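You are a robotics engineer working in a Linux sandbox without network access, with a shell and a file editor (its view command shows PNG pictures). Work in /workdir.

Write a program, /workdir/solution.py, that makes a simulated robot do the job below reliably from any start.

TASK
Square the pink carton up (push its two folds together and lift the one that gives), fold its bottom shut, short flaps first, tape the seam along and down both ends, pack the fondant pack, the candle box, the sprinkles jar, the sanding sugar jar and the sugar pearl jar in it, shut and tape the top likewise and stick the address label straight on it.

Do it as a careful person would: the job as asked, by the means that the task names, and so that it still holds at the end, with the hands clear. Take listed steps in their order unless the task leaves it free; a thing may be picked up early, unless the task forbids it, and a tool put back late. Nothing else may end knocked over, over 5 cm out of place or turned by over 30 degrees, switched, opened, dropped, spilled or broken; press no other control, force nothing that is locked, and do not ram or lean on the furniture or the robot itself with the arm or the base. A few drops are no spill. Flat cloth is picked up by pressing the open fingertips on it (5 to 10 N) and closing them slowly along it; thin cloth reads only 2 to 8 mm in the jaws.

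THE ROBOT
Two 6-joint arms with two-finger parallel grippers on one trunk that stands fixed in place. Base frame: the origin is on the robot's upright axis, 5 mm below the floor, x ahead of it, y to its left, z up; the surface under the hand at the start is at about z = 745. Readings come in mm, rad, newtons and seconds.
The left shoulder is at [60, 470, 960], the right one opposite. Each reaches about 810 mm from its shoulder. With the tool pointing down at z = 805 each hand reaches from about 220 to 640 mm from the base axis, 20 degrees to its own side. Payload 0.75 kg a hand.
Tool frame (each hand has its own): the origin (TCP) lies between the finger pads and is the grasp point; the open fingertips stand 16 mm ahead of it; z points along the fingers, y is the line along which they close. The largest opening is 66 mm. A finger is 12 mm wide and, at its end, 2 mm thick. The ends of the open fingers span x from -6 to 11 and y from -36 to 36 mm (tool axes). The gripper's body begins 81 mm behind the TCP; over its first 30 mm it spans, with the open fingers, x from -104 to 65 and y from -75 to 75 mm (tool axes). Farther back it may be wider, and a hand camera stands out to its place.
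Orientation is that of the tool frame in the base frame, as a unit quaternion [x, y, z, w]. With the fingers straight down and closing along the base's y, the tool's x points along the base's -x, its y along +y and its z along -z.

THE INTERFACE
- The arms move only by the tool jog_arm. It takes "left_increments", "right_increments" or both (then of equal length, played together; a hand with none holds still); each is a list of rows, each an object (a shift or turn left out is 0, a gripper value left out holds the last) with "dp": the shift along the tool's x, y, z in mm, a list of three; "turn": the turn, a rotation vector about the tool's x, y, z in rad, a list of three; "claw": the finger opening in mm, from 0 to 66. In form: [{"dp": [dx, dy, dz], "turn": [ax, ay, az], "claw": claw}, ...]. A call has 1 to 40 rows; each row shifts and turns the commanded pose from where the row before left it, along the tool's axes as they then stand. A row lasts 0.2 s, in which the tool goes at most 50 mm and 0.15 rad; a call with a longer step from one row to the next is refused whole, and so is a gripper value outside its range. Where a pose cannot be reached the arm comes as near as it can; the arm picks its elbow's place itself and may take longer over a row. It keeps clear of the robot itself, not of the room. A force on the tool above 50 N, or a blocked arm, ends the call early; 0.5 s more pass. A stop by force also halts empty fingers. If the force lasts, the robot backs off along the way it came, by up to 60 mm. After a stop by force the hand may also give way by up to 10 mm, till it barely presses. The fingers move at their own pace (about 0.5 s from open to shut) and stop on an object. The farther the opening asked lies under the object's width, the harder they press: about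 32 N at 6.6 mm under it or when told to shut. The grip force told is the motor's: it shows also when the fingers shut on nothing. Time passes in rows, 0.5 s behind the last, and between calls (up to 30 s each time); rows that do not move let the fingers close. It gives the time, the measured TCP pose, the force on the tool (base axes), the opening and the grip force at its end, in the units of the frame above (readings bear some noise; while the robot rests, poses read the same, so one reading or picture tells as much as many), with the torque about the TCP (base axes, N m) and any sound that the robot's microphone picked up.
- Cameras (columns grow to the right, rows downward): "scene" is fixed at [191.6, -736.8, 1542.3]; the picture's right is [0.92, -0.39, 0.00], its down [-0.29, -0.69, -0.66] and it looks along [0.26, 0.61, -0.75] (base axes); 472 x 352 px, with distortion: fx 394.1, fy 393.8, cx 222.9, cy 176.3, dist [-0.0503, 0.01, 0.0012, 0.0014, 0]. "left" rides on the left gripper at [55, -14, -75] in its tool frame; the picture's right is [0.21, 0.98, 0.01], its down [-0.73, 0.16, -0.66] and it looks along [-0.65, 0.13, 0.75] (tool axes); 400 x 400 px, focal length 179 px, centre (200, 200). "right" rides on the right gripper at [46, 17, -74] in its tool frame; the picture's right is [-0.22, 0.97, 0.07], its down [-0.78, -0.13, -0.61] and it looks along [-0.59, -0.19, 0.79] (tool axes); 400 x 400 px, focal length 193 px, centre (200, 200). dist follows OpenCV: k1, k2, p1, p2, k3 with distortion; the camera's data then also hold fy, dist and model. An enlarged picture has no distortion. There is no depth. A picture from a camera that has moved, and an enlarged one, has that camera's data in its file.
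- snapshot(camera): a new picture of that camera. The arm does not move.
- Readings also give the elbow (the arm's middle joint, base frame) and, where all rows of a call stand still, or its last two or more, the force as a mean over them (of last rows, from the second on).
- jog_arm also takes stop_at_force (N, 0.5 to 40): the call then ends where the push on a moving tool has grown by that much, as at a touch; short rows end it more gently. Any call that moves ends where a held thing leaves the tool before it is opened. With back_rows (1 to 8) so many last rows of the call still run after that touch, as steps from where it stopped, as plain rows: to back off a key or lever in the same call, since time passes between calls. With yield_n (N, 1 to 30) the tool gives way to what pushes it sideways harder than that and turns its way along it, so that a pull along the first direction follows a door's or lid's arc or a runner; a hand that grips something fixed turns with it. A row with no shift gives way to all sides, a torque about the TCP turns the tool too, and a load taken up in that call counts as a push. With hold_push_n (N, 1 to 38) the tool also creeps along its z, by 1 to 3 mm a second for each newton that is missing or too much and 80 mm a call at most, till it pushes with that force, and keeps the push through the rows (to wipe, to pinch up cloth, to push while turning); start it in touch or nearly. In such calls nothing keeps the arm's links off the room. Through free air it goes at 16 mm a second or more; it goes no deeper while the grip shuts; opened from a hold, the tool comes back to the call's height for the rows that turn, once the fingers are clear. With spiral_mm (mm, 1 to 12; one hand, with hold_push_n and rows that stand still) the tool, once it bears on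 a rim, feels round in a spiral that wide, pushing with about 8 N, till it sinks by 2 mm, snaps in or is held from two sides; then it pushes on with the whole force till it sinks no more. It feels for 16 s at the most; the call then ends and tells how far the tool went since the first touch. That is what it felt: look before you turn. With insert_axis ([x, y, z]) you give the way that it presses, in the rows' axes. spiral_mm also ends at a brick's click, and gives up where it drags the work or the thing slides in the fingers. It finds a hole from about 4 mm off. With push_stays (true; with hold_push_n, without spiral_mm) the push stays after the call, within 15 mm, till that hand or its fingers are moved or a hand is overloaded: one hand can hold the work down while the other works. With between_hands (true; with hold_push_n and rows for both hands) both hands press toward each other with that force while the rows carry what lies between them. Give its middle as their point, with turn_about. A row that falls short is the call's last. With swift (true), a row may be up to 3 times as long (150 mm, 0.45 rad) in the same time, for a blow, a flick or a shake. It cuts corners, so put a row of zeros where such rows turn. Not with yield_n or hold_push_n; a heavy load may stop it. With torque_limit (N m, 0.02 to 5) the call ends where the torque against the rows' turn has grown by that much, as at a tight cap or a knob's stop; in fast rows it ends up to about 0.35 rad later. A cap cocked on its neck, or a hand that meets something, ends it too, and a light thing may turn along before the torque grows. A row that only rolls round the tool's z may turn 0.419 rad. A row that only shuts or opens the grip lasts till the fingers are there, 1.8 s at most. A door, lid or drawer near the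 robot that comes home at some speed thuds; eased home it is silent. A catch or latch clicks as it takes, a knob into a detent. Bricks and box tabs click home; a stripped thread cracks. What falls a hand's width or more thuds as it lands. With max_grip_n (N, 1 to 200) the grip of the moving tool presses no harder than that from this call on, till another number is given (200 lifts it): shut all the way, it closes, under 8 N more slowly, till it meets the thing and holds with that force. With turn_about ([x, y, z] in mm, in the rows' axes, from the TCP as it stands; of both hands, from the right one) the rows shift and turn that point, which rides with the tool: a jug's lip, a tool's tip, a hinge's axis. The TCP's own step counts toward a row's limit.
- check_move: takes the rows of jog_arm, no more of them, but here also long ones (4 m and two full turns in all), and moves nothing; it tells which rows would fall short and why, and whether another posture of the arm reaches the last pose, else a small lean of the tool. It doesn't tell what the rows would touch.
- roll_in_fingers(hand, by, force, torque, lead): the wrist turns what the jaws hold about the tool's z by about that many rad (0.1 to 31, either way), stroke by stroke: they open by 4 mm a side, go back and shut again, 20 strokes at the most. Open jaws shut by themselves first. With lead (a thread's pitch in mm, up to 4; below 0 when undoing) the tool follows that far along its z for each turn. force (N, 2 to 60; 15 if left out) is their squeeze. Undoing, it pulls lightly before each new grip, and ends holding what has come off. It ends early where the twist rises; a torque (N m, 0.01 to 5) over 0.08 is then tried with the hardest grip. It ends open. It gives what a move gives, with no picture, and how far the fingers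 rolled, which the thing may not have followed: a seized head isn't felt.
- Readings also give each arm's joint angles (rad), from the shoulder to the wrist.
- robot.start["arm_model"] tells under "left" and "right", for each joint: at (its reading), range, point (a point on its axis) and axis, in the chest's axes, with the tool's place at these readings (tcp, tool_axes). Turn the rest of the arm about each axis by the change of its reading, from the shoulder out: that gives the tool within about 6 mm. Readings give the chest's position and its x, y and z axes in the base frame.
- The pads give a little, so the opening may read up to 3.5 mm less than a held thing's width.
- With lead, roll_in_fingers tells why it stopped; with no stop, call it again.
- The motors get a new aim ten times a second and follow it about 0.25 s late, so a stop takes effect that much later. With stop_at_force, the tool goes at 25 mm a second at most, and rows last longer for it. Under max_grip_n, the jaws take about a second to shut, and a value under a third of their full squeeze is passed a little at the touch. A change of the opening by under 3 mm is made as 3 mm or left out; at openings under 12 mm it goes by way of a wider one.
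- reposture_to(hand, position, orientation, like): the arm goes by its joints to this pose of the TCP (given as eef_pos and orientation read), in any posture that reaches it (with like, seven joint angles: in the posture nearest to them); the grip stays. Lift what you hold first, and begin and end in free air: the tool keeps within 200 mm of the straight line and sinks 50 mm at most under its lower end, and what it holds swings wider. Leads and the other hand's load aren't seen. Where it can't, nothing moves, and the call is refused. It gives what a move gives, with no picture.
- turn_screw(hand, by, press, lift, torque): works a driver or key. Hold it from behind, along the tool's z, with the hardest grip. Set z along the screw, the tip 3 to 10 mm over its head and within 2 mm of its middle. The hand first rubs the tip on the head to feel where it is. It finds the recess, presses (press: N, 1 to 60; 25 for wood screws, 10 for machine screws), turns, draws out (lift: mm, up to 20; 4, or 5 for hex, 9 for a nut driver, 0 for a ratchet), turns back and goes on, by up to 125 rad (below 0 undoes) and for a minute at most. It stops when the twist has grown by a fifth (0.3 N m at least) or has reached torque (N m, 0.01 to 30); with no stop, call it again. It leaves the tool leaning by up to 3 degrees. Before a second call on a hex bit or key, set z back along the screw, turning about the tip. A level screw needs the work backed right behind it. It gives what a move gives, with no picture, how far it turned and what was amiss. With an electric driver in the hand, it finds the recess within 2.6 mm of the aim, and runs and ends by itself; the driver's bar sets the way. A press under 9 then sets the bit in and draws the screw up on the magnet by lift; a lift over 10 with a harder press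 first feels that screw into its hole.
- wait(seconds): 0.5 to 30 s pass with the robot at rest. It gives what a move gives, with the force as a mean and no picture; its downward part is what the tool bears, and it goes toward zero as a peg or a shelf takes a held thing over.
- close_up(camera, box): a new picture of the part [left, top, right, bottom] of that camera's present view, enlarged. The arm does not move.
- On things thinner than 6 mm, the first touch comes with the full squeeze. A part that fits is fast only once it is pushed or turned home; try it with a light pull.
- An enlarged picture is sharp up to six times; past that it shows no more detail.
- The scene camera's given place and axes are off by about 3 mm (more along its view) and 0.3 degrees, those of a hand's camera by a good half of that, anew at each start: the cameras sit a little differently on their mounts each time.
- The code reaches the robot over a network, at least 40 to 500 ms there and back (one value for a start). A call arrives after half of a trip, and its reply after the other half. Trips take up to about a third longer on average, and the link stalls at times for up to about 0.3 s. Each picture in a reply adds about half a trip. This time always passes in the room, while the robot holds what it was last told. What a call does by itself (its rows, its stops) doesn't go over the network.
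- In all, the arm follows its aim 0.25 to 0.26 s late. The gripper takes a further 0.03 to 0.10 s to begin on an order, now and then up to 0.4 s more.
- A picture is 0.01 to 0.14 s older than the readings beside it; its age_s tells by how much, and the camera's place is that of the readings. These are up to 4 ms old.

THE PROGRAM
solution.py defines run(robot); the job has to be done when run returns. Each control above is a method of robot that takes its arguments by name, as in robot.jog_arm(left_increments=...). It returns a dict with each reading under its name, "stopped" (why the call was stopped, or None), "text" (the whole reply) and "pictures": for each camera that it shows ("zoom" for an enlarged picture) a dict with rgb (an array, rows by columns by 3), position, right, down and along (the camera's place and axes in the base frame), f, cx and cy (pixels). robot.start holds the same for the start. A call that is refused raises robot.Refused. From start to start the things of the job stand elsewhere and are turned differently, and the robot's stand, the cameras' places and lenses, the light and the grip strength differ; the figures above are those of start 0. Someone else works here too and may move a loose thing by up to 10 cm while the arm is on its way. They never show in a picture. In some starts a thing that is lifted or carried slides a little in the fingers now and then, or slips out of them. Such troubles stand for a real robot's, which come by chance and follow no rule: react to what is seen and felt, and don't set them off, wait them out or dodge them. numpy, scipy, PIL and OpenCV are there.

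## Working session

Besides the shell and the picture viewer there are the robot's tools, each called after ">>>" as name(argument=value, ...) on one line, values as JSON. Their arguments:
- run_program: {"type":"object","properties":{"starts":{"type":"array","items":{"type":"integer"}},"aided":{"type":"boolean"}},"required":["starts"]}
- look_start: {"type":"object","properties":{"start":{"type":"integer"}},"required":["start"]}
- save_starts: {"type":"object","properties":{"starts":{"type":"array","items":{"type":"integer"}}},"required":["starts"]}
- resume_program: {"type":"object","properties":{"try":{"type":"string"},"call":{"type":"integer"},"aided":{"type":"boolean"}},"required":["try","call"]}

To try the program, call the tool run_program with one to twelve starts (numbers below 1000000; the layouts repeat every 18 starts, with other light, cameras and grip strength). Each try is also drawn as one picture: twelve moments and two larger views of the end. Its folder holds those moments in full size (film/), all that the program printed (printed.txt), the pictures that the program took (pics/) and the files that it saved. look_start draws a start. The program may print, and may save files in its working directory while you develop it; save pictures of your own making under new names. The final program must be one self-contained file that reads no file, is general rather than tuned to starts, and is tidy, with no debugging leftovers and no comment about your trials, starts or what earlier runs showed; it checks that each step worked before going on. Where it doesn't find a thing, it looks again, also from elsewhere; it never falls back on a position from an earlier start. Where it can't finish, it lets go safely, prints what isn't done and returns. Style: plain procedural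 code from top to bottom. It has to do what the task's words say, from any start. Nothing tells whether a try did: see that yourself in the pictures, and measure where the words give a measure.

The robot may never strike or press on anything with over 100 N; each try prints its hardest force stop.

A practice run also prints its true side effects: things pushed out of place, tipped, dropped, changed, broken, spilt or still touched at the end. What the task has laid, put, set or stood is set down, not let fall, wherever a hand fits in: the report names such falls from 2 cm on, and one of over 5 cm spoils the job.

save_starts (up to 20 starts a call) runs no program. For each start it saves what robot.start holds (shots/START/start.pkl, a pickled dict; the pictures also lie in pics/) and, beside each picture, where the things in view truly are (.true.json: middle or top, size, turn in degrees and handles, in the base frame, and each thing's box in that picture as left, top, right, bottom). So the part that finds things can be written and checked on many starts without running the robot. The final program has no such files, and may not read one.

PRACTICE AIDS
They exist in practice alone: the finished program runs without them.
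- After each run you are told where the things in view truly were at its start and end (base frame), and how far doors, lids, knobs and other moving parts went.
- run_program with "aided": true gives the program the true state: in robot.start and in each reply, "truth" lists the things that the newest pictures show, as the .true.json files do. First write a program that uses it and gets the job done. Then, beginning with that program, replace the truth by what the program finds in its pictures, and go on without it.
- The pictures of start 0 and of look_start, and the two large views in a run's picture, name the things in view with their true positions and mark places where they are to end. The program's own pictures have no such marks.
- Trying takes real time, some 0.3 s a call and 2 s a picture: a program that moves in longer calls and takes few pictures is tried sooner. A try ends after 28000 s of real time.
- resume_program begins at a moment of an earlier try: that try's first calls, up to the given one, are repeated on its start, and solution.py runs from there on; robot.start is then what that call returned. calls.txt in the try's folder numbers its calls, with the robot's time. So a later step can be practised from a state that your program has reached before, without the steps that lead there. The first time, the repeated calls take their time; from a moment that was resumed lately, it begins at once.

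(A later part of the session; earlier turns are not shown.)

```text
truly, at the start (base frame, mm): pink carton middle [425.0, -63.0, 740.0], turned -88.0 degrees; fondant pack middle [375.0, 172.0, 755.0], turned -84.0 degrees; pink carton inside top [380.0, -64.0, 817.0], turned -88.0 degrees; candle box middle [498.0, 151.0, 751.0], turned 51.0 degrees; sprinkles jar middle [570.0, 39.0, 773.0], turned 97.0 degrees; sanding sugar jar middle [391.0, 340.0, 773.0], turned 51.0 degrees; sugar pearl jar middle [522.0, 279.0, 773.0], turned 36.0 degrees; address label middle [623.0, 199.0, 814.0], turned -99.0 degrees; pink carton front bottom flap middle [336.0, -66.0, 740.0], turned to 0.0 degrees (shut 90.0, open 0.0); pink carton left bottom flap middle [339.0, -31.0, 747.0], turned to 0.0 degrees (shut 90.0, open 0.0); pink carton back bottom flap middle [341.0, -216.0, 750.0], turned to 0.0 degrees (shut 90.0, open 0.0); pink carton left wall middle [423.0, -28.0, 747.0], turned to 2.0 degrees (shut 90.0, open 0.0); pink carton back wall middle [430.0, -213.0, 750.0], turned to 178.0 degrees (shut 90.0, open 0.0); pink carton left top flap middle [508.0, -25.0, 747.0], turned to 0.0 degrees (shut 90.0, open 0.0); pink carton front top flap middle [513.0, -60.0, 740.0], turned to 0.0 degrees (shut 90.0, open 0.0); pink carton back top flap middle [519.0, -210.0, 750.0], turned to 0.0 degrees (shut 90.0, open 0.0)
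truly, at the end (base frame, mm): pink carton middle [414.0, -245.0, 791.0], turned 160.0 degrees; address label middle [453.0, -173.0, 844.0], turned -110.0 degrees; pink carton front top flap middle [428.0, -209.0, 842.0], turned to 90.2 degrees (shut 90.0, open 0.0); pink carton right top flap middle [372.0, -147.0, 838.0], turned to 90.0 degrees (shut 90.0, open 0.0); pink carton back top flap middle [453.0, -136.0, 842.0], turned to 90.3 degrees (shut 90.0, open 0.0); pink carton right wall middle [336.0, -133.0, 791.0], turned to 89.3 degrees (shut 90.0, open 0.0); pink carton back wall middle [466.0, -100.0, 791.0], turned to 90.7 degrees (shut 90.0, open 0.0); pink carton left top flap middle [509.0, -198.0, 838.0], turned to 90.0 degrees (shut 90.0, open 0.0); label feeder middle [648.0, 195.0, 776.0], turned -99.0 degrees; pink carton left wall middle [545.0, -211.0, 791.0], turned to 89.3 degrees (shut 90.0, open 0.0); blue tape gun middle [562.0, -467.0, 768.0], turned -18.0 degrees
truly, parts that move: pink carton front bottom flap turns from 90 (shut) to 0 (open) degrees: 0 at the start, -0.9 to 90.5 on the way, 90 at the end; pink carton left bottom flap turns from 90 (shut) to 0 (open) degrees: 0 at the start, -2 to 105.8 on the way, 89.7 at the end; pink carton back bottom flap turns from 90 (shut) to 0 (open) degrees: 0 at the start, -2.5 to 90.4 on the way, 90 at the end; pink carton left wall turns from 90 (shut) to 0 (open) degrees: 2 at the start, 2 to 135 on the way, 89.3 at the end; pink carton back wall turns from 90 (shut) to 0 (open) degrees: 178 at the start, 45 to 178 on the way, 90.7 at the end; pink carton left top flap turns from 90 (shut) to 0 (open) degrees: 0 at the start, -91.8 to 107.4 on the way, 90 at the end; pink carton front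 top flap turns from 90 (shut) to 0 (open) degrees: 0 at the start, -101.3 to 90.3 on the way, 90.2 at the end; pink carton back top flap turns from 90 (shut) to 0 (open) degrees: 0 at the start, -112.2 to 90.3 on the way, 90.3 at the end

start 172: the program ran to its end; ended at 1445 s after 719 calls; force stops 0; side effects: none; picture: runs/183_start172/film.png
truly, at the start (base frame, mm): pink carton middle [330.0, -201.0, 743.0], turned -78.0 degrees; fondant pack middle [323.0, 197.0, 757.0], turned 49.0 degrees; pink carton inside top [287.0, -211.0, 819.0], turned -78.0 degrees; candle box middle [306.0, 61.0, 753.0], turned -154.0 degrees; sprinkles jar middle [407.0, -33.0, 778.0], turned 4.0 degrees; sanding sugar jar middle [307.0, -49.0, 778.0], turned -102.0 degrees; sugar pearl jar middle [388.0, 42.0, 778.0], turned 39.0 degrees; address label middle [443.0, 152.0, 816.0], turned -95.0 degrees; pink carton back wall middle [362.0, -348.0, 752.0], turned to 178.0 degrees (shut 90.0, open 0.0); pink carton back top flap middle [449.0, -329.0, 752.0], turned to 0.0 degrees (shut 90.0, open 0.0); pink carton back bottom flap middle [275.0, -367.0, 752.0], turned to 0.0 degrees (shut 90.0, open 0.0); pink carton right wall middle [370.0, -382.0, 745.0], turned to 2.0 degrees (shut 90.0, open 0.0); pink carton left wall middle [323.0, -167.0, 749.0], turned to 2.0 degrees (shut 90.0, open 0.0); pink carton front top flap middle [417.0, -182.0, 743.0], turned to 0.0 degrees (shut 90.0, open 0.0); pink carton front bottom flap middle [243.0, -220.0, 743.0], turned to 0.0 degrees (shut 90.0, open 0.0); pink carton right top flap middle [453.0, -364.0, 745.0], turned to -0.0 degrees (shut 90.0, open 0.0)
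truly, at the end (base frame, mm): pink carton middle [341.0, -242.0, 793.0], turned 171.0 degrees; address label middle [362.0, -149.0, 846.0], turned -99.0 degrees; pink carton front top flap middle [346.0, -204.0, 844.0], turned to 90.2 degrees (shut 90.0, open 0.0); label feeder middle [469.0, 150.0, 778.0], turned -95.0 degrees; pink carton right top flap middle [282.0, -156.0, 840.0], turned to 90.0 degrees (shut 90.0, open 0.0); pink carton back top flap middle [364.0, -129.0, 844.0], turned to 90.3 degrees (shut 90.0, open 0.0); pink carton back wall middle [370.0, -91.0, 793.0], turned to 87.8 degrees (shut 90.0, open 0.0); pink carton left top flap middle [428.0, -176.0, 840.0], turned to 90.0 degrees (shut 90.0, open 0.0); pink carton right wall middle [245.0, -149.0, 793.0], turned to 92.2 degrees (shut 90.0, open 0.0); pink carton left wall middle [466.0, -183.0, 793.0], turned to 92.2 degrees (shut 90.0, open 0.0); blue tape gun middle [394.0, -633.0, 770.0], turned 56.0 degrees
truly, parts that move: pink carton back wall turns from 90 (shut) to 0 (open) degrees: 178 at the start, 45 to 178 on the way, 87.8 at the end; pink carton back top flap turns from 90 (shut) to 0 (open) degrees: 0 at the start, -107.9 to 90.3 on the way, 90.3 at the end; pink carton back bottom flap turns from 90 (shut) to 0 (open) degrees: 0 at the start, -2.4 to 90.3 on the way, 90 at the end; pink carton right wall turns from 90 (shut) to 0 (open) degrees: 2 at the start, 2 to 135 on the way, 92.2 at the end; pink carton left wall turns from 90 (shut) to 0 (open) degrees: 2 at the start, 2 to 135 on the way, 92.2 at the end; pink carton front top flap turns from 90 (shut) to 0 (open) degrees: 0 at the start, -99.4 to 90.3 on the way, 90.2 at the end; pink carton front bottom flap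 turns from 90 (shut) to 0 (open) degrees: 0 at the start, -1.4 to 90.3 on the way, 90 at the end; pink carton right top flap turns from 90 (shut) to 0 (open) degrees: -0 at the start, -94.2 to 104.4 on the way, 90 at the end

start 173: the program ran to its end; ended at 1131 s after 690 calls; force stops 0; side effects: none; picture: runs/183_start173/film.png
truly, at the start (base frame, mm): pink carton middle [394.0, -224.0, 737.0], turned -74.0 degrees; fondant pack middle [418.0, 166.0, 751.0], turned -23.0 degrees; pink carton inside top [351.0, -237.0, 813.0], turned -74.0 degrees; candle box middle [319.0, -23.0, 747.0], turned -115.0 degrees; sprinkles jar middle [515.0, -63.0, 767.0], turned 27.0 degrees; sanding sugar jar middle [628.0, -69.0, 767.0], turned 148.0 degrees; sugar pearl jar middle [419.0, -7.0, 767.0], turned 147.0 degrees; address label middle [549.0, 86.0, 810.0], turned -110.0 degrees; pink carton back wall middle [435.0, -369.0, 746.0], turned to 178.0 degrees (shut 90.0, open 0.0); pink carton back top flap middle [520.0, -344.0, 746.0], turned to 0.0 degrees (shut 90.0, open 0.0); pink carton right wall middle [445.0, -402.0, 739.0], turned to 2.0 degrees (shut 90.0, open 0.0); pink carton back bottom flap middle [350.0, -393.0, 746.0], turned to 0.0 degrees (shut 90.0, open 0.0); pink carton right bottom flap middle [363.0, -426.0, 739.0], turned to -0.0 degrees (shut 90.0, open 0.0); pink carton front top flap middle [479.0, -200.0, 737.0], turned to 0.0 degrees (shut 90.0, open 0.0); pink carton left wall middle [384.0, -191.0, 743.0], turned to 2.0 degrees (shut 90.0, open 0.0); label feeder middle [574.0, 78.0, 772.0], turned -110.0 degrees
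truly, at the end (base frame, mm): pink carton middle [405.0, -236.0, 787.0], turned 166.0 degrees; address label middle [433.0, -150.0, 840.0], turned -103.0 degrees; pink carton front top flap middle [414.0, -199.0, 838.0], turned to 90.2 degrees (shut 90.0, open 0.0); pink carton right top flap middle [353.0, -145.0, 834.0], turned to 90.0 degrees (shut 90.0, open 0.0); pink carton back top flap middle [435.0, -125.0, 838.0], turned to 90.3 degrees (shut 90.0, open 0.0); pink carton back wall middle [444.0, -88.0, 787.0], turned to 89.2 degrees (shut 90.0, open 0.0); pink carton right wall middle [316.0, -135.0, 787.0], turned to 90.8 degrees (shut 90.0, open 0.0); label feeder middle [574.0, 78.0, 772.0], turned -110.0 degrees; pink carton left top flap middle [496.0, -179.0, 834.0], turned to 90.0 degrees (shut 90.0, open 0.0); pink carton left wall middle [533.0, -189.0, 787.0], turned to 90.8 degrees (shut 90.0, open 0.0); blue tape gun middle [475.0, -639.0, 764.0], turned -21.0 degrees
truly, parts that move: pink carton back wall turns from 90 (shut) to 0 (open) degrees: 178 at the start, 45 to 178 on the way, 89.2 at the end; pink carton back top flap turns from 90 (shut) to 0 (open) degrees: 0 at the start, -109.6 to 90.3 on the way, 90.3 at the end; pink carton right wall turns from 90 (shut) to 0 (open) degrees: 2 at the start, 2 to 135 on the way, 90.8 at the end; pink carton back bottom flap turns from 90 (shut) to 0 (open) degrees: 0 at the start, -0.8 to 90.3 on the way, 90 at the end; pink carton right bottom flap turns from 90 (shut) to 0 (open) degrees: -0 at the start, -0 to 154.7 on the way, 89.7 at the end; pink carton front top flap turns from 90 (shut) to 0 (open) degrees: 0 at the start, -103.8 to 90.3 on the way, 90.2 at the end; pink carton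 left wall turns from 90 (shut) to 0 (open) degrees: 2 at the start, 2 to 135 on the way, 90.8 at the end; pink carton left bottom flap turns from 90 (shut) to 0 (open) degrees: 0 at the start, 0 to 106.2 on the way, 89.7 at the end

start 174: the program ran to its end; ended at 970 s after 561 calls; force stops 0; side effects: none; picture: runs/183_start174/film.png
truly, at the start (base frame, mm): fondant pack middle [287.0, 55.0, 759.0], turned -98.0 degrees; pink carton inside top [417.0, -257.0, 821.0], turned 12.0 degrees; candle box middle [417.0, 138.0, 754.0], turned 78.0 degrees; sprinkles jar middle [345.0, 232.0, 776.0], turned -41.0 degrees; sanding sugar jar middle [465.0, 9.0, 776.0], turned -91.0 degrees; sugar pearl jar middle [488.0, 251.0, 776.0], turned 85.0 degrees; address label middle [573.0, 36.0, 817.0], turned -93.0 degrees; pink carton left wall middle [373.0, -221.0, 750.0], turned to 2.0 degrees (shut 90.0, open 0.0); pink carton left bottom flap middle [391.0, -304.0, 750.0], turned to 0.0 degrees (shut 90.0, open 0.0); pink carton left top flap middle [356.0, -138.0, 750.0], turned to 0.0 degrees (shut 90.0, open 0.0); pink carton front bottom flap middle [426.0, -301.0, 744.0], turned to 0.0 degrees (shut 90.0, open 0.0); pink carton front top flap middle [389.0, -127.0, 744.0], turned to 0.0 degrees (shut 90.0, open 0.0); pink carton back wall middle [554.0, -183.0, 753.0], turned to 178.0 degrees (shut 90.0, open 0.0); pink carton back bottom flap middle [572.0, -270.0, 753.0], turned to 0.0 degrees (shut 90.0, open 0.0); pink carton back top flap middle [536.0, -96.0, 753.0], turned to 0.0 degrees (shut 90.0, open 0.0); label feeder middle [599.0, 35.0, 780.0], turned -93.0 degrees
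truly, at the end (base frame, mm): fondant pack middle [287.0, 55.0, 759.0], turned -98.0 degrees; pink carton inside top [427.0, -375.0, 821.0], turned 93.0 degrees; candle box middle [417.0, 138.0, 754.0], turned 78.0 degrees; sprinkles jar middle [345.0, 232.0, 776.0], turned -41.0 degrees; sanding sugar jar middle [344.0, 150.0, 776.0], turned -166.0 degrees; sugar pearl jar middle [488.0, 251.0, 776.0], turned 85.0 degrees; address label middle [573.0, 36.0, 817.0], turned -93.0 degrees; pink carton left top flap middle [299.0, -417.0, 750.0], turned to 0.0 degrees (shut 90.0, open 0.0); pink carton front top flap middle [293.0, -382.0, 744.0], turned to 0.0 degrees (shut 90.0, open 0.0); pink carton left wall middle [384.0, -413.0, 750.0], turned to 2.0 degrees (shut 90.0, open 0.0); pink carton back top flap middle [286.0, -232.0, 753.0], turned to 0.4 degrees (shut 90.0, open 0.0); pink carton back wall middle [375.0, -228.0, 753.0], turned to 178.0 degrees (shut 90.0, open 0.0); pink carton right top flap middle [288.0, -197.0, 746.0], turned to -0.0 degrees (shut 90.0, open 0.0); pink carton left bottom flap middle [469.0, -408.0, 750.0], turned to 0.3 degrees (shut 90.0, open 0.0); pink carton front bottom flap middle [471.0, -373.0, 744.0], turned to 0.0 degrees (shut 90.0, open 0.0); pink carton right wall middle [373.0, -192.0, 746.0], turned to 2.0 degrees (shut 90.0, open 0.0)
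truly, parts that move: pink carton left wall turns from 90 (shut) to 0 (open) degrees: 2 at the start, 2 to 2 on the way, 2 at the end; pink carton left bottom flap turns from 90 (shut) to 0 (open) degrees: 0 at the start, 0 to 0.4 on the way, 0.3 at the end; pink carton left top flap turns from 90 (shut) to 0 (open) degrees: 0 at the start, 0 to 0 on the way, 0 at the end; pink carton front bottom flap turns from 90 (shut) to 0 (open) degrees: 0 at the start, 0 to 0 on the way, 0 at the end; pink carton front top flap turns from 90 (shut) to 0 (open) degrees: 0 at the start, 0 to 0 on the way, 0 at the end; pink carton back wall turns from 90 (shut) to 0 (open) degrees: 178 at the start, 178 to 178 on the way, 178 at the end; pink carton back bottom flap turns from 90 (shut) to 0 (open) degrees: 0 at the start, 0 to 0.5 on the way, 0.5 at the end; pink carton back top flap turns from 90 (shut) to 0 (open) degrees: 0 at the start, 0 to 0.6 on the way, 0.4 at the end

start 175: the program ran to its end; ended at 1474 s after 728 calls; force stops 0; side effects: none; picture: runs/183_start175/film.png
truly, at the start (base frame, mm): fondant pack middle [323.0, 158.0, 751.0], turned 14.0 degrees; pink carton inside top [478.0, -229.0, 813.0], turned -85.0 degrees; candle box middle [331.0, -73.0, 748.0], turned 103.0 degrees; sprinkles jar middle [430.0, -16.0, 772.0], turned -144.0 degrees; sanding sugar jar middle [472.0, 183.0, 772.0], turned 99.0 degrees; sugar pearl jar middle [385.0, 69.0, 772.0], turned -135.0 degrees; address label middle [540.0, 48.0, 810.0], turned -82.0 degrees; pink carton left bottom flap middle [435.0, -197.0, 743.0], turned to 0.0 degrees (shut 90.0, open 0.0); pink carton front bottom flap middle [434.0, -232.0, 737.0], turned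 to 0.0 degrees (shut 90.0, open 0.0); pink carton left wall middle [520.0, -190.0, 743.0], turned to 2.0 degrees (shut 90.0, open 0.0); pink carton back bottom flap middle [446.0, -382.0, 746.0], turned to 0.0 degrees (shut 90.0, open 0.0); label feeder middle [566.0, 52.0, 772.0], turned -82.0 degrees; pink carton left top flap middle [604.0, -183.0, 743.0], turned to 0.0 degrees (shut 90.0, open 0.0); pink carton right bottom flap middle [453.0, -417.0, 739.0], turned to -0.0 degrees (shut 90.0, open 0.0); pink carton back wall middle [535.0, -375.0, 746.0], turned to 178.0 degrees (shut 90.0, open 0.0); pink carton front top flap middle [611.0, -218.0, 737.0], turned to 0.0 degrees (shut 90.0, open 0.0)
truly, at the end (base frame, mm): pink carton middle [410.0, -250.0, 787.0], turned 165.0 degrees; address label middle [436.0, -173.0, 840.0], turned -104.0 degrees; pink carton front top flap middle [420.0, -213.0, 838.0], turned to 90.2 degrees (shut 90.0, open 0.0); pink carton right top flap middle [360.0, -157.0, 834.0], turned to 89.9 degrees (shut 90.0, open 0.0); pink carton back top flap middle [442.0, -139.0, 838.0], turned to 90.3 degrees (shut 90.0, open 0.0); pink carton right wall middle [323.0, -147.0, 787.0], turned to 90.7 degrees (shut 90.0, open 0.0); pink carton back wall middle [452.0, -103.0, 787.0], turned to 89.3 degrees (shut 90.0, open 0.0); label feeder middle [566.0, 52.0, 772.0], turned -82.0 degrees; pink carton left top flap middle [502.0, -195.0, 834.0], turned to 89.9 degrees (shut 90.0, open 0.0); pink carton left wall middle [539.0, -206.0, 787.0], turned to 90.7 degrees (shut 90.0, open 0.0)
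truly, parts that move: pink carton left bottom flap turns from 90 (shut) to 0 (open) degrees: 0 at the start, 0 to 105.5 on the way, 89.7 at the end; pink carton front bottom flap turns from 90 (shut) to 0 (open) degrees: 0 at the start, -1.3 to 90.3 on the way, 90 at the end; pink carton left wall turns from 90 (shut) to 0 (open) degrees: 2 at the start, 2 to 135 on the way, 90.7 at the end; pink carton back bottom flap turns from 90 (shut) to 0 (open) degrees: 0 at the start, -4.3 to 90.3 on the way, 90 at the end; pink carton left top flap turns from 90 (shut) to 0 (open) degrees: 0 at the start, -91.5 to 103 on the way, 89.9 at the end; pink carton right bottom flap turns from 90 (shut) to 0 (open) degrees: -0 at the start, -0 to 154.6 on the way, 89.7 at the end; pink carton back wall turns from 90 (shut) to 0 (open) degrees: 178 at the start, 45 to 178 on the way, 89.3 at the end; pink carton front top flap turns from 90 (shut) to 0 (open) degrees: 0 at the start, -103.1 to 90.3 on the way, 90.2 at the end

start 176: the program ran to its end; ended at 1058 s after 650 calls; force stops 0; side effects: none; picture: runs/183_start176/film.png
truly, at the start (base frame, mm): pink carton middle [473.0, -90.0, 732.0], turned -79.0 degrees; fondant pack middle [280.0, 221.0, 746.0], turned -92.0 degrees; pink carton inside top [429.0, -98.0, 809.0], turned -79.0 degrees; candle box middle [330.0, 49.0, 742.0], turned -164.0 degrees; sprinkles jar middle [558.0, 77.0, 764.0], turned 86.0 degrees; sanding sugar jar middle [363.0, 173.0, 764.0], turned -157.0 degrees; sugar pearl jar middle [389.0, 277.0, 764.0], turned -97.0 degrees; address label middle [533.0, 176.0, 806.0], turned -84.0 degrees; pink carton left bottom flap middle [383.0, -71.0, 739.0], turned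 to 0.0 degrees (shut 90.0, open 0.0); pink carton front bottom flap middle [385.0, -106.0, 732.0], turned to 0.0 degrees (shut 90.0, open 0.0); pink carton left wall middle [466.0, -56.0, 739.0], turned to 2.0 degrees (shut 90.0, open 0.0); pink carton back bottom flap middle [413.0, -254.0, 742.0], turned to 0.0 degrees (shut 90.0, open 0.0); label feeder middle [558.0, 179.0, 768.0], turned -84.0 degrees; pink carton left top flap middle [550.0, -40.0, 739.0], turned to 0.0 degrees (shut 90.0, open 0.0); pink carton back wall middle [500.0, -237.0, 742.0], turned to 178.0 degrees (shut 90.0, open 0.0); pink carton front top flap middle [560.0, -74.0, 732.0], turned to 0.0 degrees (shut 90.0, open 0.0)
truly, at the end (base frame, mm): pink carton middle [405.0, -250.0, 783.0], turned 165.0 degrees; address label middle [434.0, -151.0, 836.0], turned -105.0 degrees; pink carton front top flap middle [414.0, -213.0, 834.0], turned to 90.2 degrees (shut 90.0, open 0.0); pink carton right top flap middle [352.0, -156.0, 830.0], turned to 90.0 degrees (shut 90.0, open 0.0); pink carton back top flap middle [432.0, -138.0, 834.0], turned to 90.3 degrees (shut 90.0, open 0.0); label feeder middle [558.0, 179.0, 768.0], turned -84.0 degrees; pink carton right wall middle [315.0, -147.0, 783.0], turned to 89.0 degrees (shut 90.0, open 0.0); pink carton back wall middle [441.0, -101.0, 783.0], turned to 91.0 degrees (shut 90.0, open 0.0); pink carton left top flap middle [494.0, -195.0, 830.0], turned to 90.0 degrees (shut 90.0, open 0.0); pink carton left wall middle [531.0, -204.0, 783.0], turned to 89.0 degrees (shut 90.0, open 0.0); blue tape gun middle [525.0, -521.0, 760.0], turned 11.0 degrees
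truly, parts that move: pink carton left bottom flap turns from 90 (shut) to 0 (open) degrees: 0 at the start, -0.2 to 106.2 on the way, 89.7 at the end; pink carton front bottom flap turns from 90 (shut) to 0 (open) degrees: 0 at the start, -1.5 to 90.4 on the way, 90 at the end; pink carton left wall turns from 90 (shut) to 0 (open) degrees: 2 at the start, 2 to 135 on the way, 89 at the end; pink carton back bottom flap turns from 90 (shut) to 0 (open) degrees: 0 at the start, -4.1 to 90.3 on the way, 90 at the end; pink carton left top flap turns from 90 (shut) to 0 (open) degrees: 0 at the start, -91.4 to 108.6 on the way, 90 at the end; pink carton back wall turns from 90 (shut) to 0 (open) degrees: 178 at the start, 45 to 178 on the way, 91 at the end; pink carton front top flap turns from 90 (shut) to 0 (open) degrees: 0 at the start, -98.5 to 90.3 on the way, 90.2 at the end; pink carton back top flap turns from 90 (shut) to 0 (open) degrees: 0 at the start, -110.7 to 90.3 on the way, 90.3 at the end

start 177: the program ran to its end; ended at 1284 s after 661 calls; force stops 0; side effects: none; picture: runs/183_start177/film.png
truly, at the start (base frame, mm): fondant pack middle [389.0, 227.0, 749.0], turned 123.0 degrees; pink carton inside top [442.0, -212.0, 811.0], turned -107.0 degrees; candle box middle [366.0, 110.0, 744.0], turned 145.0 degrees; sprinkles jar middle [599.0, 181.0, 768.0], turned -33.0 degrees; sanding sugar jar middle [572.0, -87.0, 768.0], turned 169.0 degrees; sugar pearl jar middle [514.0, -96.0, 768.0], turned -19.0 degrees; address label middle [595.0, 52.0, 807.0], turned -94.0 degrees; pink carton front bottom flap middle [400.0, -199.0, 734.0], turned to 0.0 degrees (shut 90.0, open 0.0); pink carton back bottom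 flap middle [356.0, -342.0, 743.0], turned to 0.0 degrees (shut 90.0, open 0.0); pink carton left bottom flap middle [413.0, -166.0, 741.0], turned to 0.0 degrees (shut 90.0, open 0.0); pink carton back wall middle [441.0, -368.0, 743.0], turned to 178.0 degrees (shut 90.0, open 0.0); pink carton left wall middle [495.0, -191.0, 741.0], turned to 2.0 degrees (shut 90.0, open 0.0); pink carton left top flap middle [576.0, -216.0, 741.0], turned to 0.0 degrees (shut 90.0, open 0.0); pink carton front top flap middle [570.0, -250.0, 734.0], turned to 0.0 degrees (shut 90.0, open 0.0); pink carton back top flap middle [526.0, -394.0, 743.0], turned to 0.0 degrees (shut 90.0, open 0.0)
truly, at the end (base frame, mm): pink carton middle [403.0, -241.0, 785.0], turned 168.0 degrees; address label middle [430.0, -142.0, 837.0], turned -102.0 degrees; pink carton front top flap middle [410.0, -203.0, 835.0], turned to 90.2 degrees (shut 90.0, open 0.0); pink carton right top flap middle [349.0, -152.0, 831.0], turned to 90.0 degrees (shut 90.0, open 0.0); pink carton back top flap middle [432.0, -129.0, 835.0], turned to 90.3 degrees (shut 90.0, open 0.0); pink carton back wall middle [440.0, -92.0, 785.0], turned to 87.7 degrees (shut 90.0, open 0.0); pink carton right wall middle [312.0, -143.0, 785.0], turned to 92.3 degrees (shut 90.0, open 0.0); pink carton left top flap middle [494.0, -180.0, 831.0], turned to 90.0 degrees (shut 90.0, open 0.0); label feeder middle [621.0, 50.0, 770.0], turned -94.0 degrees; pink carton left wall middle [531.0, -189.0, 785.0], turned to 92.3 degrees (shut 90.0, open 0.0); blue tape gun middle [476.0, -619.0, 761.0], turned 22.0 degrees
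truly, parts that move: pink carton front bottom flap turns from 90 (shut) to 0 (open) degrees: 0 at the start, -1.4 to 90.3 on the way, 90 at the end; pink carton back bottom flap turns from 90 (shut) to 0 (open) degrees: 0 at the start, -1.8 to 90.3 on the way, 90 at the end; pink carton left bottom flap turns from 90 (shut) to 0 (open) degrees: 0 at the start, -0.4 to 104.7 on the way, 89.7 at the end; pink carton back wall turns from 90 (shut) to 0 (open) degrees: 178 at the start, 45 to 178 on the way, 87.7 at the end; pink carton left wall turns from 90 (shut) to 0 (open) degrees: 2 at the start, 2 to 135 on the way, 92.3 at the end; pink carton left top flap turns from 90 (shut) to 0 (open) degrees: 0 at the start, -93.5 to 105.6 on the way, 90 at the end; pink carton front top flap turns from 90 (shut) to 0 (open) degrees: 0 at the start, -100.4 to 90.3 on the way, 90.2 at the end; pink carton back top flap turns from 90 (shut) to 0 (open) degrees: 0 at the start, -110.1 to 90.3 on the way, 90.3 at the end

start 178: the program ran to its end; ended at 1491 s after 711 calls; force stops 0; side effects: none; picture: runs/183_start178/film.png
truly, at the start (base frame, mm): pink carton middle [411.0, -195.0, 749.0], turned -95.0 degrees; fondant pack middle [431.0, 40.0, 764.0], turned -167.0 degrees; pink carton inside top [367.0, -191.0, 826.0], turned -95.0 degrees; candle box middle [553.0, 25.0, 759.0], turned 20.0 degrees; sprinkles jar middle [324.0, 0.0, 781.0], turned 46.0 degrees; sanding sugar jar middle [340.0, 153.0, 781.0], turned -125.0 degrees; sugar pearl jar middle [424.0, 273.0, 781.0], turned -120.0 degrees; address label middle [548.0, 162.0, 822.0], turned -95.0 degrees; pink carton left bottom flap middle [330.0, -152.0, 755.0],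 turned to 0.0 degrees (shut 90.0, open 0.0); pink carton front bottom flap middle [323.0, -187.0, 749.0], turned to 0.0 degrees (shut 90.0, open 0.0); pink carton left wall middle [414.0, -160.0, 755.0], turned to 2.0 degrees (shut 90.0, open 0.0); label feeder middle [574.0, 160.0, 785.0], turned -95.0 degrees; pink carton back bottom flap middle [309.0, -336.0, 758.0], turned to 0.0 degrees (shut 90.0, open 0.0); pink carton left top flap middle [499.0, -167.0, 755.0], turned to 0.0 degrees (shut 90.0, open 0.0); pink carton front top flap middle [500.0, -203.0, 749.0], turned to 0.0 degrees (shut 90.0, open 0.0); pink carton back wall middle [398.0, -344.0, 758.0], turned to 178.0 degrees (shut 90.0, open 0.0)
truly, at the end (base frame, mm): pink carton middle [389.0, -244.0, 799.0], turned 163.0 degrees; address label middle [421.0, -159.0, 852.0], turned -105.0 degrees; pink carton front top flap middle [400.0, -207.0, 850.0], turned to 90.2 degrees (shut 90.0, open 0.0); pink carton right top flap middle [343.0, -150.0, 846.0], turned to 90.0 degrees (shut 90.0, open 0.0); pink carton back top flap middle [427.0, -135.0, 850.0], turned to 90.3 degrees (shut 90.0, open 0.0); pink carton back wall middle [439.0, -98.0, 799.0], turned to 88.5 degrees (shut 90.0, open 0.0); pink carton right wall middle [307.0, -138.0, 799.0], turned to 91.5 degrees (shut 90.0, open 0.0); label feeder middle [573.0, 161.0, 785.0], turned -96.0 degrees; pink carton left top flap middle [485.0, -192.0, 846.0], turned to 90.0 degrees (shut 90.0, open 0.0); pink carton left wall middle [521.0, -204.0, 799.0], turned to 91.5 degrees (shut 90.0, open 0.0)
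truly, parts that move: pink carton left bottom flap turns from 90 (shut) to 0 (open) degrees: 0 at the start, -0.3 to 104.2 on the way, 89.7 at the end; pink carton front bottom flap turns from 90 (shut) to 0 (open) degrees: 0 at the start, -1.4 to 90.3 on the way, 90 at the end; pink carton left wall turns from 90 (shut) to 0 (open) degrees: 2 at the start, 2 to 135 on the way, 91.5 at the end; pink carton back bottom flap turns from 90 (shut) to 0 (open) degrees: 0 at the start, -1 to 90.4 on the way, 90 at the end; pink carton left top flap turns from 90 (shut) to 0 (open) degrees: 0 at the start, -91.2 to 108.3 on the way, 90 at the end; pink carton front top flap turns from 90 (shut) to 0 (open) degrees: 0 at the start, -100.2 to 90.3 on the way, 90.2 at the end; pink carton back wall turns from 90 (shut) to 0 (open) degrees: 178 at the start, 45 to 178 on the way, 88.5 at the end; pink carton right bottom flap turns from 90 (shut) to 0 (open) degrees: -0 at the start, -0 to 158.5 on the way, 89.7 at the end

start 179: the program ran to its end; ended at 1235 s after 727 calls; force stops 0; side effects: none; picture: runs/183_start179/film.png
truly, at the start (base frame, mm): pink carton middle [375.0, -167.0, 735.0], turned -69.0 degrees; fondant pack middle [277.0, 55.0, 749.0], turned -88.0 degrees; pink carton inside top [333.0, -182.0, 812.0], turned -69.0 degrees; candle box middle [285.0, 232.0, 746.0], turned 36.0 degrees; sprinkles jar middle [388.0, 297.0, 767.0], turned -170.0 degrees; sanding sugar jar middle [401.0, 43.0, 767.0], turned 103.0 degrees; sugar pearl jar middle [505.0, 5.0, 767.0], turned -114.0 degrees; address label middle [545.0, 165.0, 808.0], turned -98.0 degrees; pink carton left wall middle [363.0, -134.0, 742.0], turned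 to 2.0 degrees (shut 90.0, open 0.0); pink carton left bottom flap middle [283.0, -164.0, 742.0], turned to 0.0 degrees (shut 90.0, open 0.0); pink carton front bottom flap middle [292.0, -198.0, 735.0], turned to 0.0 degrees (shut 90.0, open 0.0); pink carton back wall middle [428.0, -307.0, 744.0], turned to 178.0 degrees (shut 90.0, open 0.0); label feeder middle [570.0, 161.0, 771.0], turned -98.0 degrees; pink carton back bottom flap middle [345.0, -338.0, 744.0], turned to 0.0 degrees (shut 90.0, open 0.0); pink carton left top flap middle [442.0, -104.0, 742.0], turned to 0.0 degrees (shut 90.0, open 0.0); pink carton front top flap middle [458.0, -135.0, 735.0], turned to 0.0 degrees (shut 90.0, open 0.0)
truly, at the end (base frame, mm): pink carton middle [401.0, -241.0, 786.0], turned 165.0 degrees; address label middle [432.0, -156.0, 838.0], turned -105.0 degrees; pink carton front top flap middle [410.0, -205.0, 836.0], turned to 90.2 degrees (shut 90.0, open 0.0); pink carton right top flap middle [350.0, -149.0, 832.0], turned to 90.0 degrees (shut 90.0, open 0.0); pink carton back top flap middle [432.0, -130.0, 836.0], turned to 90.3 degrees (shut 90.0, open 0.0); pink carton back wall middle [442.0, -93.0, 786.0], turned to 89.5 degrees (shut 90.0, open 0.0); pink carton right wall middle [313.0, -138.0, 786.0], turned to 90.5 degrees (shut 90.0, open 0.0); label feeder middle [570.0, 161.0, 771.0], turned -98.0 degrees; pink carton left top flap middle [493.0, -186.0, 832.0], turned to 90.0 degrees (shut 90.0, open 0.0); blue tape gun middle [462.0, -560.0, 762.0], turned -28.0 degrees; pink carton left wall middle [529.0, -196.0, 786.0], turned to 90.5 degrees (shut 90.0, open 0.0)
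truly, parts that move: pink carton left wall turns from 90 (shut) to 0 (open) degrees: 2 at the start, 2 to 135 on the way, 90.5 at the end; pink carton left bottom flap turns from 90 (shut) to 0 (open) degrees: 0 at the start, -0.1 to 105.4 on the way, 89.7 at the end; pink carton front bottom flap turns from 90 (shut) to 0 (open) degrees: 0 at the start, -1.4 to 90.3 on the way, 90 at the end; pink carton back wall turns from 90 (shut) to 0 (open) degrees: 178 at the start, 45 to 178 on the way, 89.5 at the end; pink carton back bottom flap turns from 90 (shut) to 0 (open) degrees: 0 at the start, -4 to 90.3 on the way, 90 at the end; pink carton left top flap turns from 90 (shut) to 0 (open) degrees: 0 at the start, -95.2 to 108.6 on the way, 90 at the end; pink carton front top flap turns from 90 (shut) to 0 (open) degrees: 0 at the start, -99.9 to 90.3 on the way, 90.2 at the end; pink carton back top flap turns from 90 (shut) to 0 (open) degrees: 0 at the start, -105 to 90.3 on the way, 90.3 at the end
```

```bash
cd /workdir && cp tmp/sol_next.py solution.py; for d in runs/183_*; do echo "== $d"; grep -h -E "END|EXC|RETRY|thud|refused|force on" $d/log.txt | cut -c1-220; done
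```

```text
== runs/183_start167
END ok
== runs/183_start171
RETRY shut_end Failed('the carton does not stand as it should') fold_left_flap locate_carton
END ok
== runs/183_start172
END ok
== runs/183_start173
END ok
== runs/183_start174
RETRY open_carton Failed('the carton could not be squared up') 
RETRY open_carton Failed('the carton could not be squared up') 
RETRY open_carton Failed('the carton could not be squared up') 
END square Failed('the carton could not be squared up') [('open_carton', 1850)]
== runs/183_start175
END ok
== runs/183_start176
END ok
== runs/183_start177
END ok
== runs/183_start178
END ok
== runs/183_start179
END ok
== runs/183_start185
END ok
== runs/183_start203
END ok
```

```bash
cd /workdir && cat src/carton.py src/survey.py; head -30 runs/183_start174/log.txt | cut -c1-200
```

```text
# ---------------------------------------------------------------- seeing the carton

FLAPS = ("near", "left", "far", "right")


def tube_faces(folds, corner=90, open_below=True):
    """The carton about its middle: x along the seam, z along the tube; the upper flaps are folded in as given."""
    side = 76.7 * heading(corner)
    corners = [vec(-111.7, 0, 0) - side, vec(-111.7, 0, 0) + side, vec(111.7, 0, 0) + side, vec(111.7, 0, 0) - side]
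    faces = [] if open_below else [corners - 49 * UP]
    for i, fold in enumerate(folds):
        p, q, hinge = corners[i], corners[(i + 1) % 4], (48, 52)[i % 2] * UP
        along = unit(q - p)
        ray, low = 74 * spin(along, fold) @ UP, hinge + (73 if open_below else 1) * UP
        faces += [(p - low, q - low, q + hinge, p + hinge),
                  hinge + np.array([p + 4 * along, q - 4 * along, q - 4 * along + ray, p + 4 * along + ray])]
    return np.array(faces)


def lying_faces(x, y, yaw, corner):
    """The carton lying on a long wall, whose middle is at x, y."""
    faces = tube_faces((0, 0, 0, 0), corner) + 78.2 * heading(corner)
    return faces @ np.array([heading(yaw), UP, heading(yaw + 90)]) + (x, y, S["table"])


def standing_faces(x, y, yaw, corner, *folds):
    return tube_faces(folds, corner, S["height"] > 150) @ spin(UP, yaw).T + (x, y, S["table"] + S["height"] - 50.5)


def match_carton(shape, first, spread):
    """Fit shape(numbers) to the pink in new pictures. Gives the numbers, and whether they fit well."""
    views, first, spread = [snap(camera) for camera in HANDS + ("scene",)], np.array(first, float), np.array(spread, float)
    maps = [pink(view, 0.05) for view in views]
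    gains = [np.nan_to_num(shown - 0.4) / (covered(view, shape(*first)).sum() + 3000) for view, shown in zip(views, maps)]

    def overlap(numbers):
        faces = shape(*numbers)
        return sum(gain[covered(view, faces) > 0].sum() for view, gain in zip(views, gains))

    def scene(numbers):
        faces = shape(*numbers)
        return [(view, faces) for view in views]

    nudges = np.pad(lattice((-1, 1, 3), (-1, 1, 3), (-0.6, 0.6, 3)), ((0, 0), (0, len(first) - 3)))
    fits = []
    for steps in ((20, 12, 8, 5), (80, 50, 35, 20, 20, 12, 12, 8, 5)):
        numbers = first
        for step in steps:
            numbers = max(numbers + step * nudges, key=overlap)
        for fold in np.eye(len(first))[4:]:
            merits = {by: overlap(numbers + by * fold) - abs(by) / 8000 - (abs(numbers @ fold + by) > 95) for by in range(-130, 91, 10)}
            numbers = numbers + fold * max(merits, key=merits.get)
        numbers = fit(scene, numbers, spread, maps, (8, 6, 4, 3, 2))[0]
        inside, around = agreement(views, maps, shape(*numbers))
        carton_log(shape, numbers, views, inside, around, '')
        fits.append((numbers, inside > 0.45 and around < 0.1, inside - around))
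        if fits[0][1] and np.linalg.norm((numbers - first)[:2]) < 30:
            break
    return max(fits, key=lambda one: one[1:])[:2]


def stand_back(hands=HANDS):
    """Take the hands up and aside, to where their cameras see the work place."""
    places = {"left": vec(330, 290 if S["carton blocks"] else 130, 290), "right": vec(260, -380, 300)}
    travel(**{hand: onto(hand, looking(places[hand] + S["table"] * UP, S["work"] + vec(0, -30, 60), 0)) for hand in hands})


def see_flat_carton():
    S["flat"], found = match_carton(lambda *numbers: flat_faces(*numbers, S["table"]), S["flat"], (12, 12, 5))
    if not found:
        raise Failed("the flat carton is not to be seen")


def carton_box():
    """The middle between the upper hinges of the standing carton, the way along its seam and the way to the left."""
    x, y, yaw = S["standing"][:3]
    return vec(x, y, S["table"] + S["height"]), heading(yaw), heading(yaw + 90)


def locate_carton():
    S["standing"], found = match_carton(standing_faces, np.r_[S["standing"][:3], 90, S["folds"]], (12, 12, 5, 3, 5, 5, 5, 5))
    if not found:
        raise Failed("the carton does not stand as it should")
    return carton_box()


def see_carton():
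    top = carton_box()[0]
    travel(right=onto("right", looking(top + (-90, -60, 225), top, 0)))
    return locate_carton()


# ---------------------------------------------------------------- the first look round

TABLE = 745.0           # roughly, till it is measured
MIDDLE = (440, -220)
WORK_Y = -165           # where the carton stands while it is shut and packed
# For each hand: the TCP's x, y and height, the spot on the table that it looks at, and its roll.
TOUR = ((((350, 130, 290), (400, 110), 0), ((300, -250, 270), MIDDLE, 0)),
        (((450, 200, 250), (540, 120), 90), ((280, -100, 170), MIDDLE, 30)),
        (((300, 270, 250), (370, 220), -60), ((300, -350, 170), MIDDLE, -30)),
        (((400, 50, 250), (520, 20), -30), ((250, -300, 270), MIDDLE, -150)),
        (((500, 100, 270), MIDDLE, -120), ((500, -450, 170), MIDDLE, -60)),
        (((450, 100, 270), MIDDLE, -30), ((450, -500, 280), (520, -500), -60)),
        (((500, 100, 270), MIDDLE, 60), ((400, -420, 250), (520, -520), 30)),
        (((250, -150, 270), MIDDLE, -120), ((380, -620, 260), (480, -600), 60)),
        (((250, 100, 270), MIDDLE, 150), ((250, -450, 270), MIDDLE, 120)),
        (((250, 0, 170), MIDDLE, 30), ((250, -500, 270), MIDDLE, 180)),
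        (((250, 100, 270), MIDDLE, -90), ((300, -450, 270), MIDDLE, -150)))


def look_round(higher):
    S["mount"] = {camera: np.zeros(6) for camera in HANDS + ("scene",)}
    views = [snap(camera) for camera in S["mount"]]
    for stop in TOUR:
        travel(**{hand: onto(hand, looking(vec(*p) + (TABLE + higher) * UP, vec(*spot, TABLE), roll))
                  for hand, (p, spot, roll) in zip(HANDS, stop)})
        views += [snap(hand) for hand in HANDS]
    return views + [snap("scene")]


def plan_grid(height, step=4.0):
    """Points on a level plane over the part of the table that the hands reach."""
    x, y = np.meshgrid(np.arange(120, 820, step), np.arange(-850, 520, step), indexing="ij")
    return np.dstack([x, y, np.full_like(x, height)])


def flat_faces(x, y, yaw, table):
    """The flat carton as it is seen from above, its middle at x, y."""
    a, b = heading(yaw), heading(yaw + 90)
    parts = [(-186, -35, -47, 47, 5, 10.5), (-35, 186, -50, 50, 10.5, 10)]
    for s in (1, -1):
        parts += [(-183, -35, 47 * s, 125.5 * s, 5, 10), (-35, 183, 50 * s, 127 * s, 11, 11.5)]
    return np.array([[vec(x, y, table + h) + s * a + t * b for s, t, h in ((s0, t0, h0), (s1, t0, h1), (s1, t1, h1), (s0, t1, h0))]
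                     for s0, s1, t0, t1, h0, h1 in parts])


def spot_flat_carton(view):
    """The middle and the turn of the pink oblong on the table, give or take a half turn."""
    grid = plan_grid(TABLE + 8)
    pixels = project(view, grid)
    tint = sample(view["tint"], pixels)
    tint = tint[(np.abs(tint[..., 0] - 0.35) < 0.2) & (sample(view["light"], pixels) > 100)]
    S["pink"] = {"scene": np.median(tint[np.argsort(tint @ (0.5, 1))[-2500:]], 0)}
    score, best = np.nan_to_num(sample(pink(view), pixels) - 0.5), []
    x, y = np.meshgrid(*[4.0 * np.arange(-57, 58)] * 2, indexing="ij")
    for yaw in range(-180, 0, 3):
        a = heading(yaw)
        oblong = (np.abs(x * a[0] + y * a[1]) < 185) & (np.abs(y * a[0] - x * a[1]) < 125)
        total = cv2.filter2D(score, -1, oblong.astype(np.float32) / oblong.sum(), borderType=cv2.BORDER_CONSTANT)
        best.append((total.max(), *grid.reshape(-1, 3)[total.argmax(), :2], yaw))
    return max(best)[1:]


def calibrate(views):
    """Find the flat carton, the table's height, and how far the joints and the cameras are off their readings."""
    x, y, yaw = spot_flat_carton(views[-1])
    inner = vec(x, y, TABLE) + 0.5 * (rims(flat_faces(x, y, yaw, TABLE)).reshape(1, -1, 3) - (x, y, TABLE))
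    for hand in HANDS:
        S["pink"][hand] = np.nanmedian(np.hstack([sample(np.where(view["light"][..., None] > 100, view["tint"], np.nan),
                                                         project(view, inner))
                                                  for view in views if view["camera"] == hand])[0], 0)
    maps = [pink(view) for view in views]

    def scene(numbers):
        S["offset"], S["base"] = dict(zip(HANDS, numbers[4:16].reshape(2, 6))), dict(zip(HANDS, numbers[16:22].reshape(2, 3)))
        S["mount"] = dict(zip(HANDS + ("scene",), numbers[22:].reshape(3, 6)))
        faces = flat_faces(*numbers[:4])
        return [(placed(view), faces) for view in views]

    spread = np.r_[15, 15, 4, 10, np.tile(np.radians([1.2, 1, 1, 3, 3, 4]), 2), np.tile([8, 2.5, 3], 2),
                   np.repeat([1.8, 0.003, 1.8, 0.003, 3, 0.005], 3)]
    numbers = fit(scene, np.r_[x, y, yaw, TABLE, np.zeros(36)], spread, maps, (30, 20, 12, 8, 5))[0]
    slit = np.array([[s * heading(numbers[2]) + t * heading(numbers[2] + 90) for s in np.arange(-48, -21)]
                     for t in (-110, -90, -70, 70, 90, 110)])
    depth = []
    for s in (1, -1):
        lines = np.vstack([sample(np.where(blackish(view), np.nan, view["light"]),
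                                  project(view, vec(*numbers[:2], numbers[3] + 10) + s * slit)) for view, _ in scene(numbers)])
        depth.append(np.nanmean(np.median(lines, 1) - lines.min(1)))
    yaw += 180 * (depth[1] > depth[0])
    numbers = fit(scene, np.r_[x, y, yaw, TABLE, np.zeros(36)], spread, maps, (30, 20, 12, 8, 5, 4, 3, 2))[0]
    S["table"] = numbers[3]
    return [view for view, _ in scene(numbers)], numbers[:3]
[1] restate left [0 0 0 0 0 0] [ 0 -6  0 -1 -1  0]
[2] restate right [0 0 0 0 0 0] [ 0 -6 -1  0  1  0]
calibration 0.96 0.0
gauge [ 3.7  1.2 -1. ]
MARK survey call 39 t 63.8 16:11:28
slide -2.0 [[485.0, -197.0, 12.0], [435.0, -188.0, -38.0], [385.0, -280.0, -87.0]]
slide -2.0 [[485.0, -197.0, 12.0], [435.0, -188.0, -38.0], [385.0, -280.0, -87.0]]
[44] seen blue jar [468.   9. -90.] err [-0.7 -1.2  0. ] sc 0.77 [0.1 0.1] jar 0.95 0.13
[47] grip blue jar t=92.2 | l p[470   7 805] e[ 2 -1  1] F[-2  3  2] M[1 0 0] w43.9
shift blue jar left 49 [346.7 146.7 805.4]
[50] restate left [  0 -27 -42   2   9  -7] [ -1 -30 -16   1  -2  -4]
[52] put t=101.9 | l p[346 146 806] e[0 0 2] F[0 0 4] M[1 2 0] w43.9
[57] carton [ 484. -197.   12.] err [-0.6 -0.  -0.2] 2 in 0.90 out 0.00 
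[61] slid t=128.4 | r p[ 385 -312  766] e[ 0  0 -2] F[7 9 9] M[ 1 -3  4] w66.0
[63] restate right [ -3 -30 -27   2  19  -2] [ -4 -23 -18   4   4  -2]
goal [ 385. -280.  -87.] meant [ 385. -280.  -87.]
[67] carton [ 437. -270.  -78.] err [-45.3 -68.7  89.7] 2 in 0.62 out 0.15 
[67] carton [ 481. -201. -168.] err [-1.3  0.1 -0.6] 2 in 0.90 out 0.00 
[70] carton [ 480. -201. -168.] err [-1.6 -0.  -0.6] 2 in 0.90 out 0.00 
[73] nudged t=148.3 | r p[ 434 -146  758] e[0 4 1] F[ 6  8 -4] M[-1  1  0] w0.0
goal [ 385. -280.  -87.] meant [ 485.8 -262.9 -158.3]
[78] carton [ 468. -279. -166.] err [-1.   0.7 -0.9] 2 in 0.92 out 0.00 
[81] carton [ 468. -279. -166.] err [-1.1  0.6 -0.9] 2 in 0.92 out 0.00 
[84] nudged t=168.2 | r p[ 613 -252  759] e[ 6 -4  2] F[-10  -6   3] M[ 1 -1  0] w0.0
[87] restate right [-22  -8  -2  12  13 -19] [-6 -7 -5  7  0 -3]
goal [ 385. -280.  -87.] meant [ 419.3 -244.8 -140.9]
[90] carton [ 422. -271. -131.] err [-1.4 -0.7 -0.5] 2 in 0.92 out 0.00 
[93] carton [ 422. -271. -131.] err [-1.5 -0.7 -0.5] 2 in 0.92 out 0.00 
[96] nudged t=189.5 | r p[ 521 -166  757] e[ 4 -2  0] F[ 9  5 -5] M[-1  1  0] w0.0
goal [ 385. -280.  -87.] meant [ 362.8 -271.9 -105.6]
```

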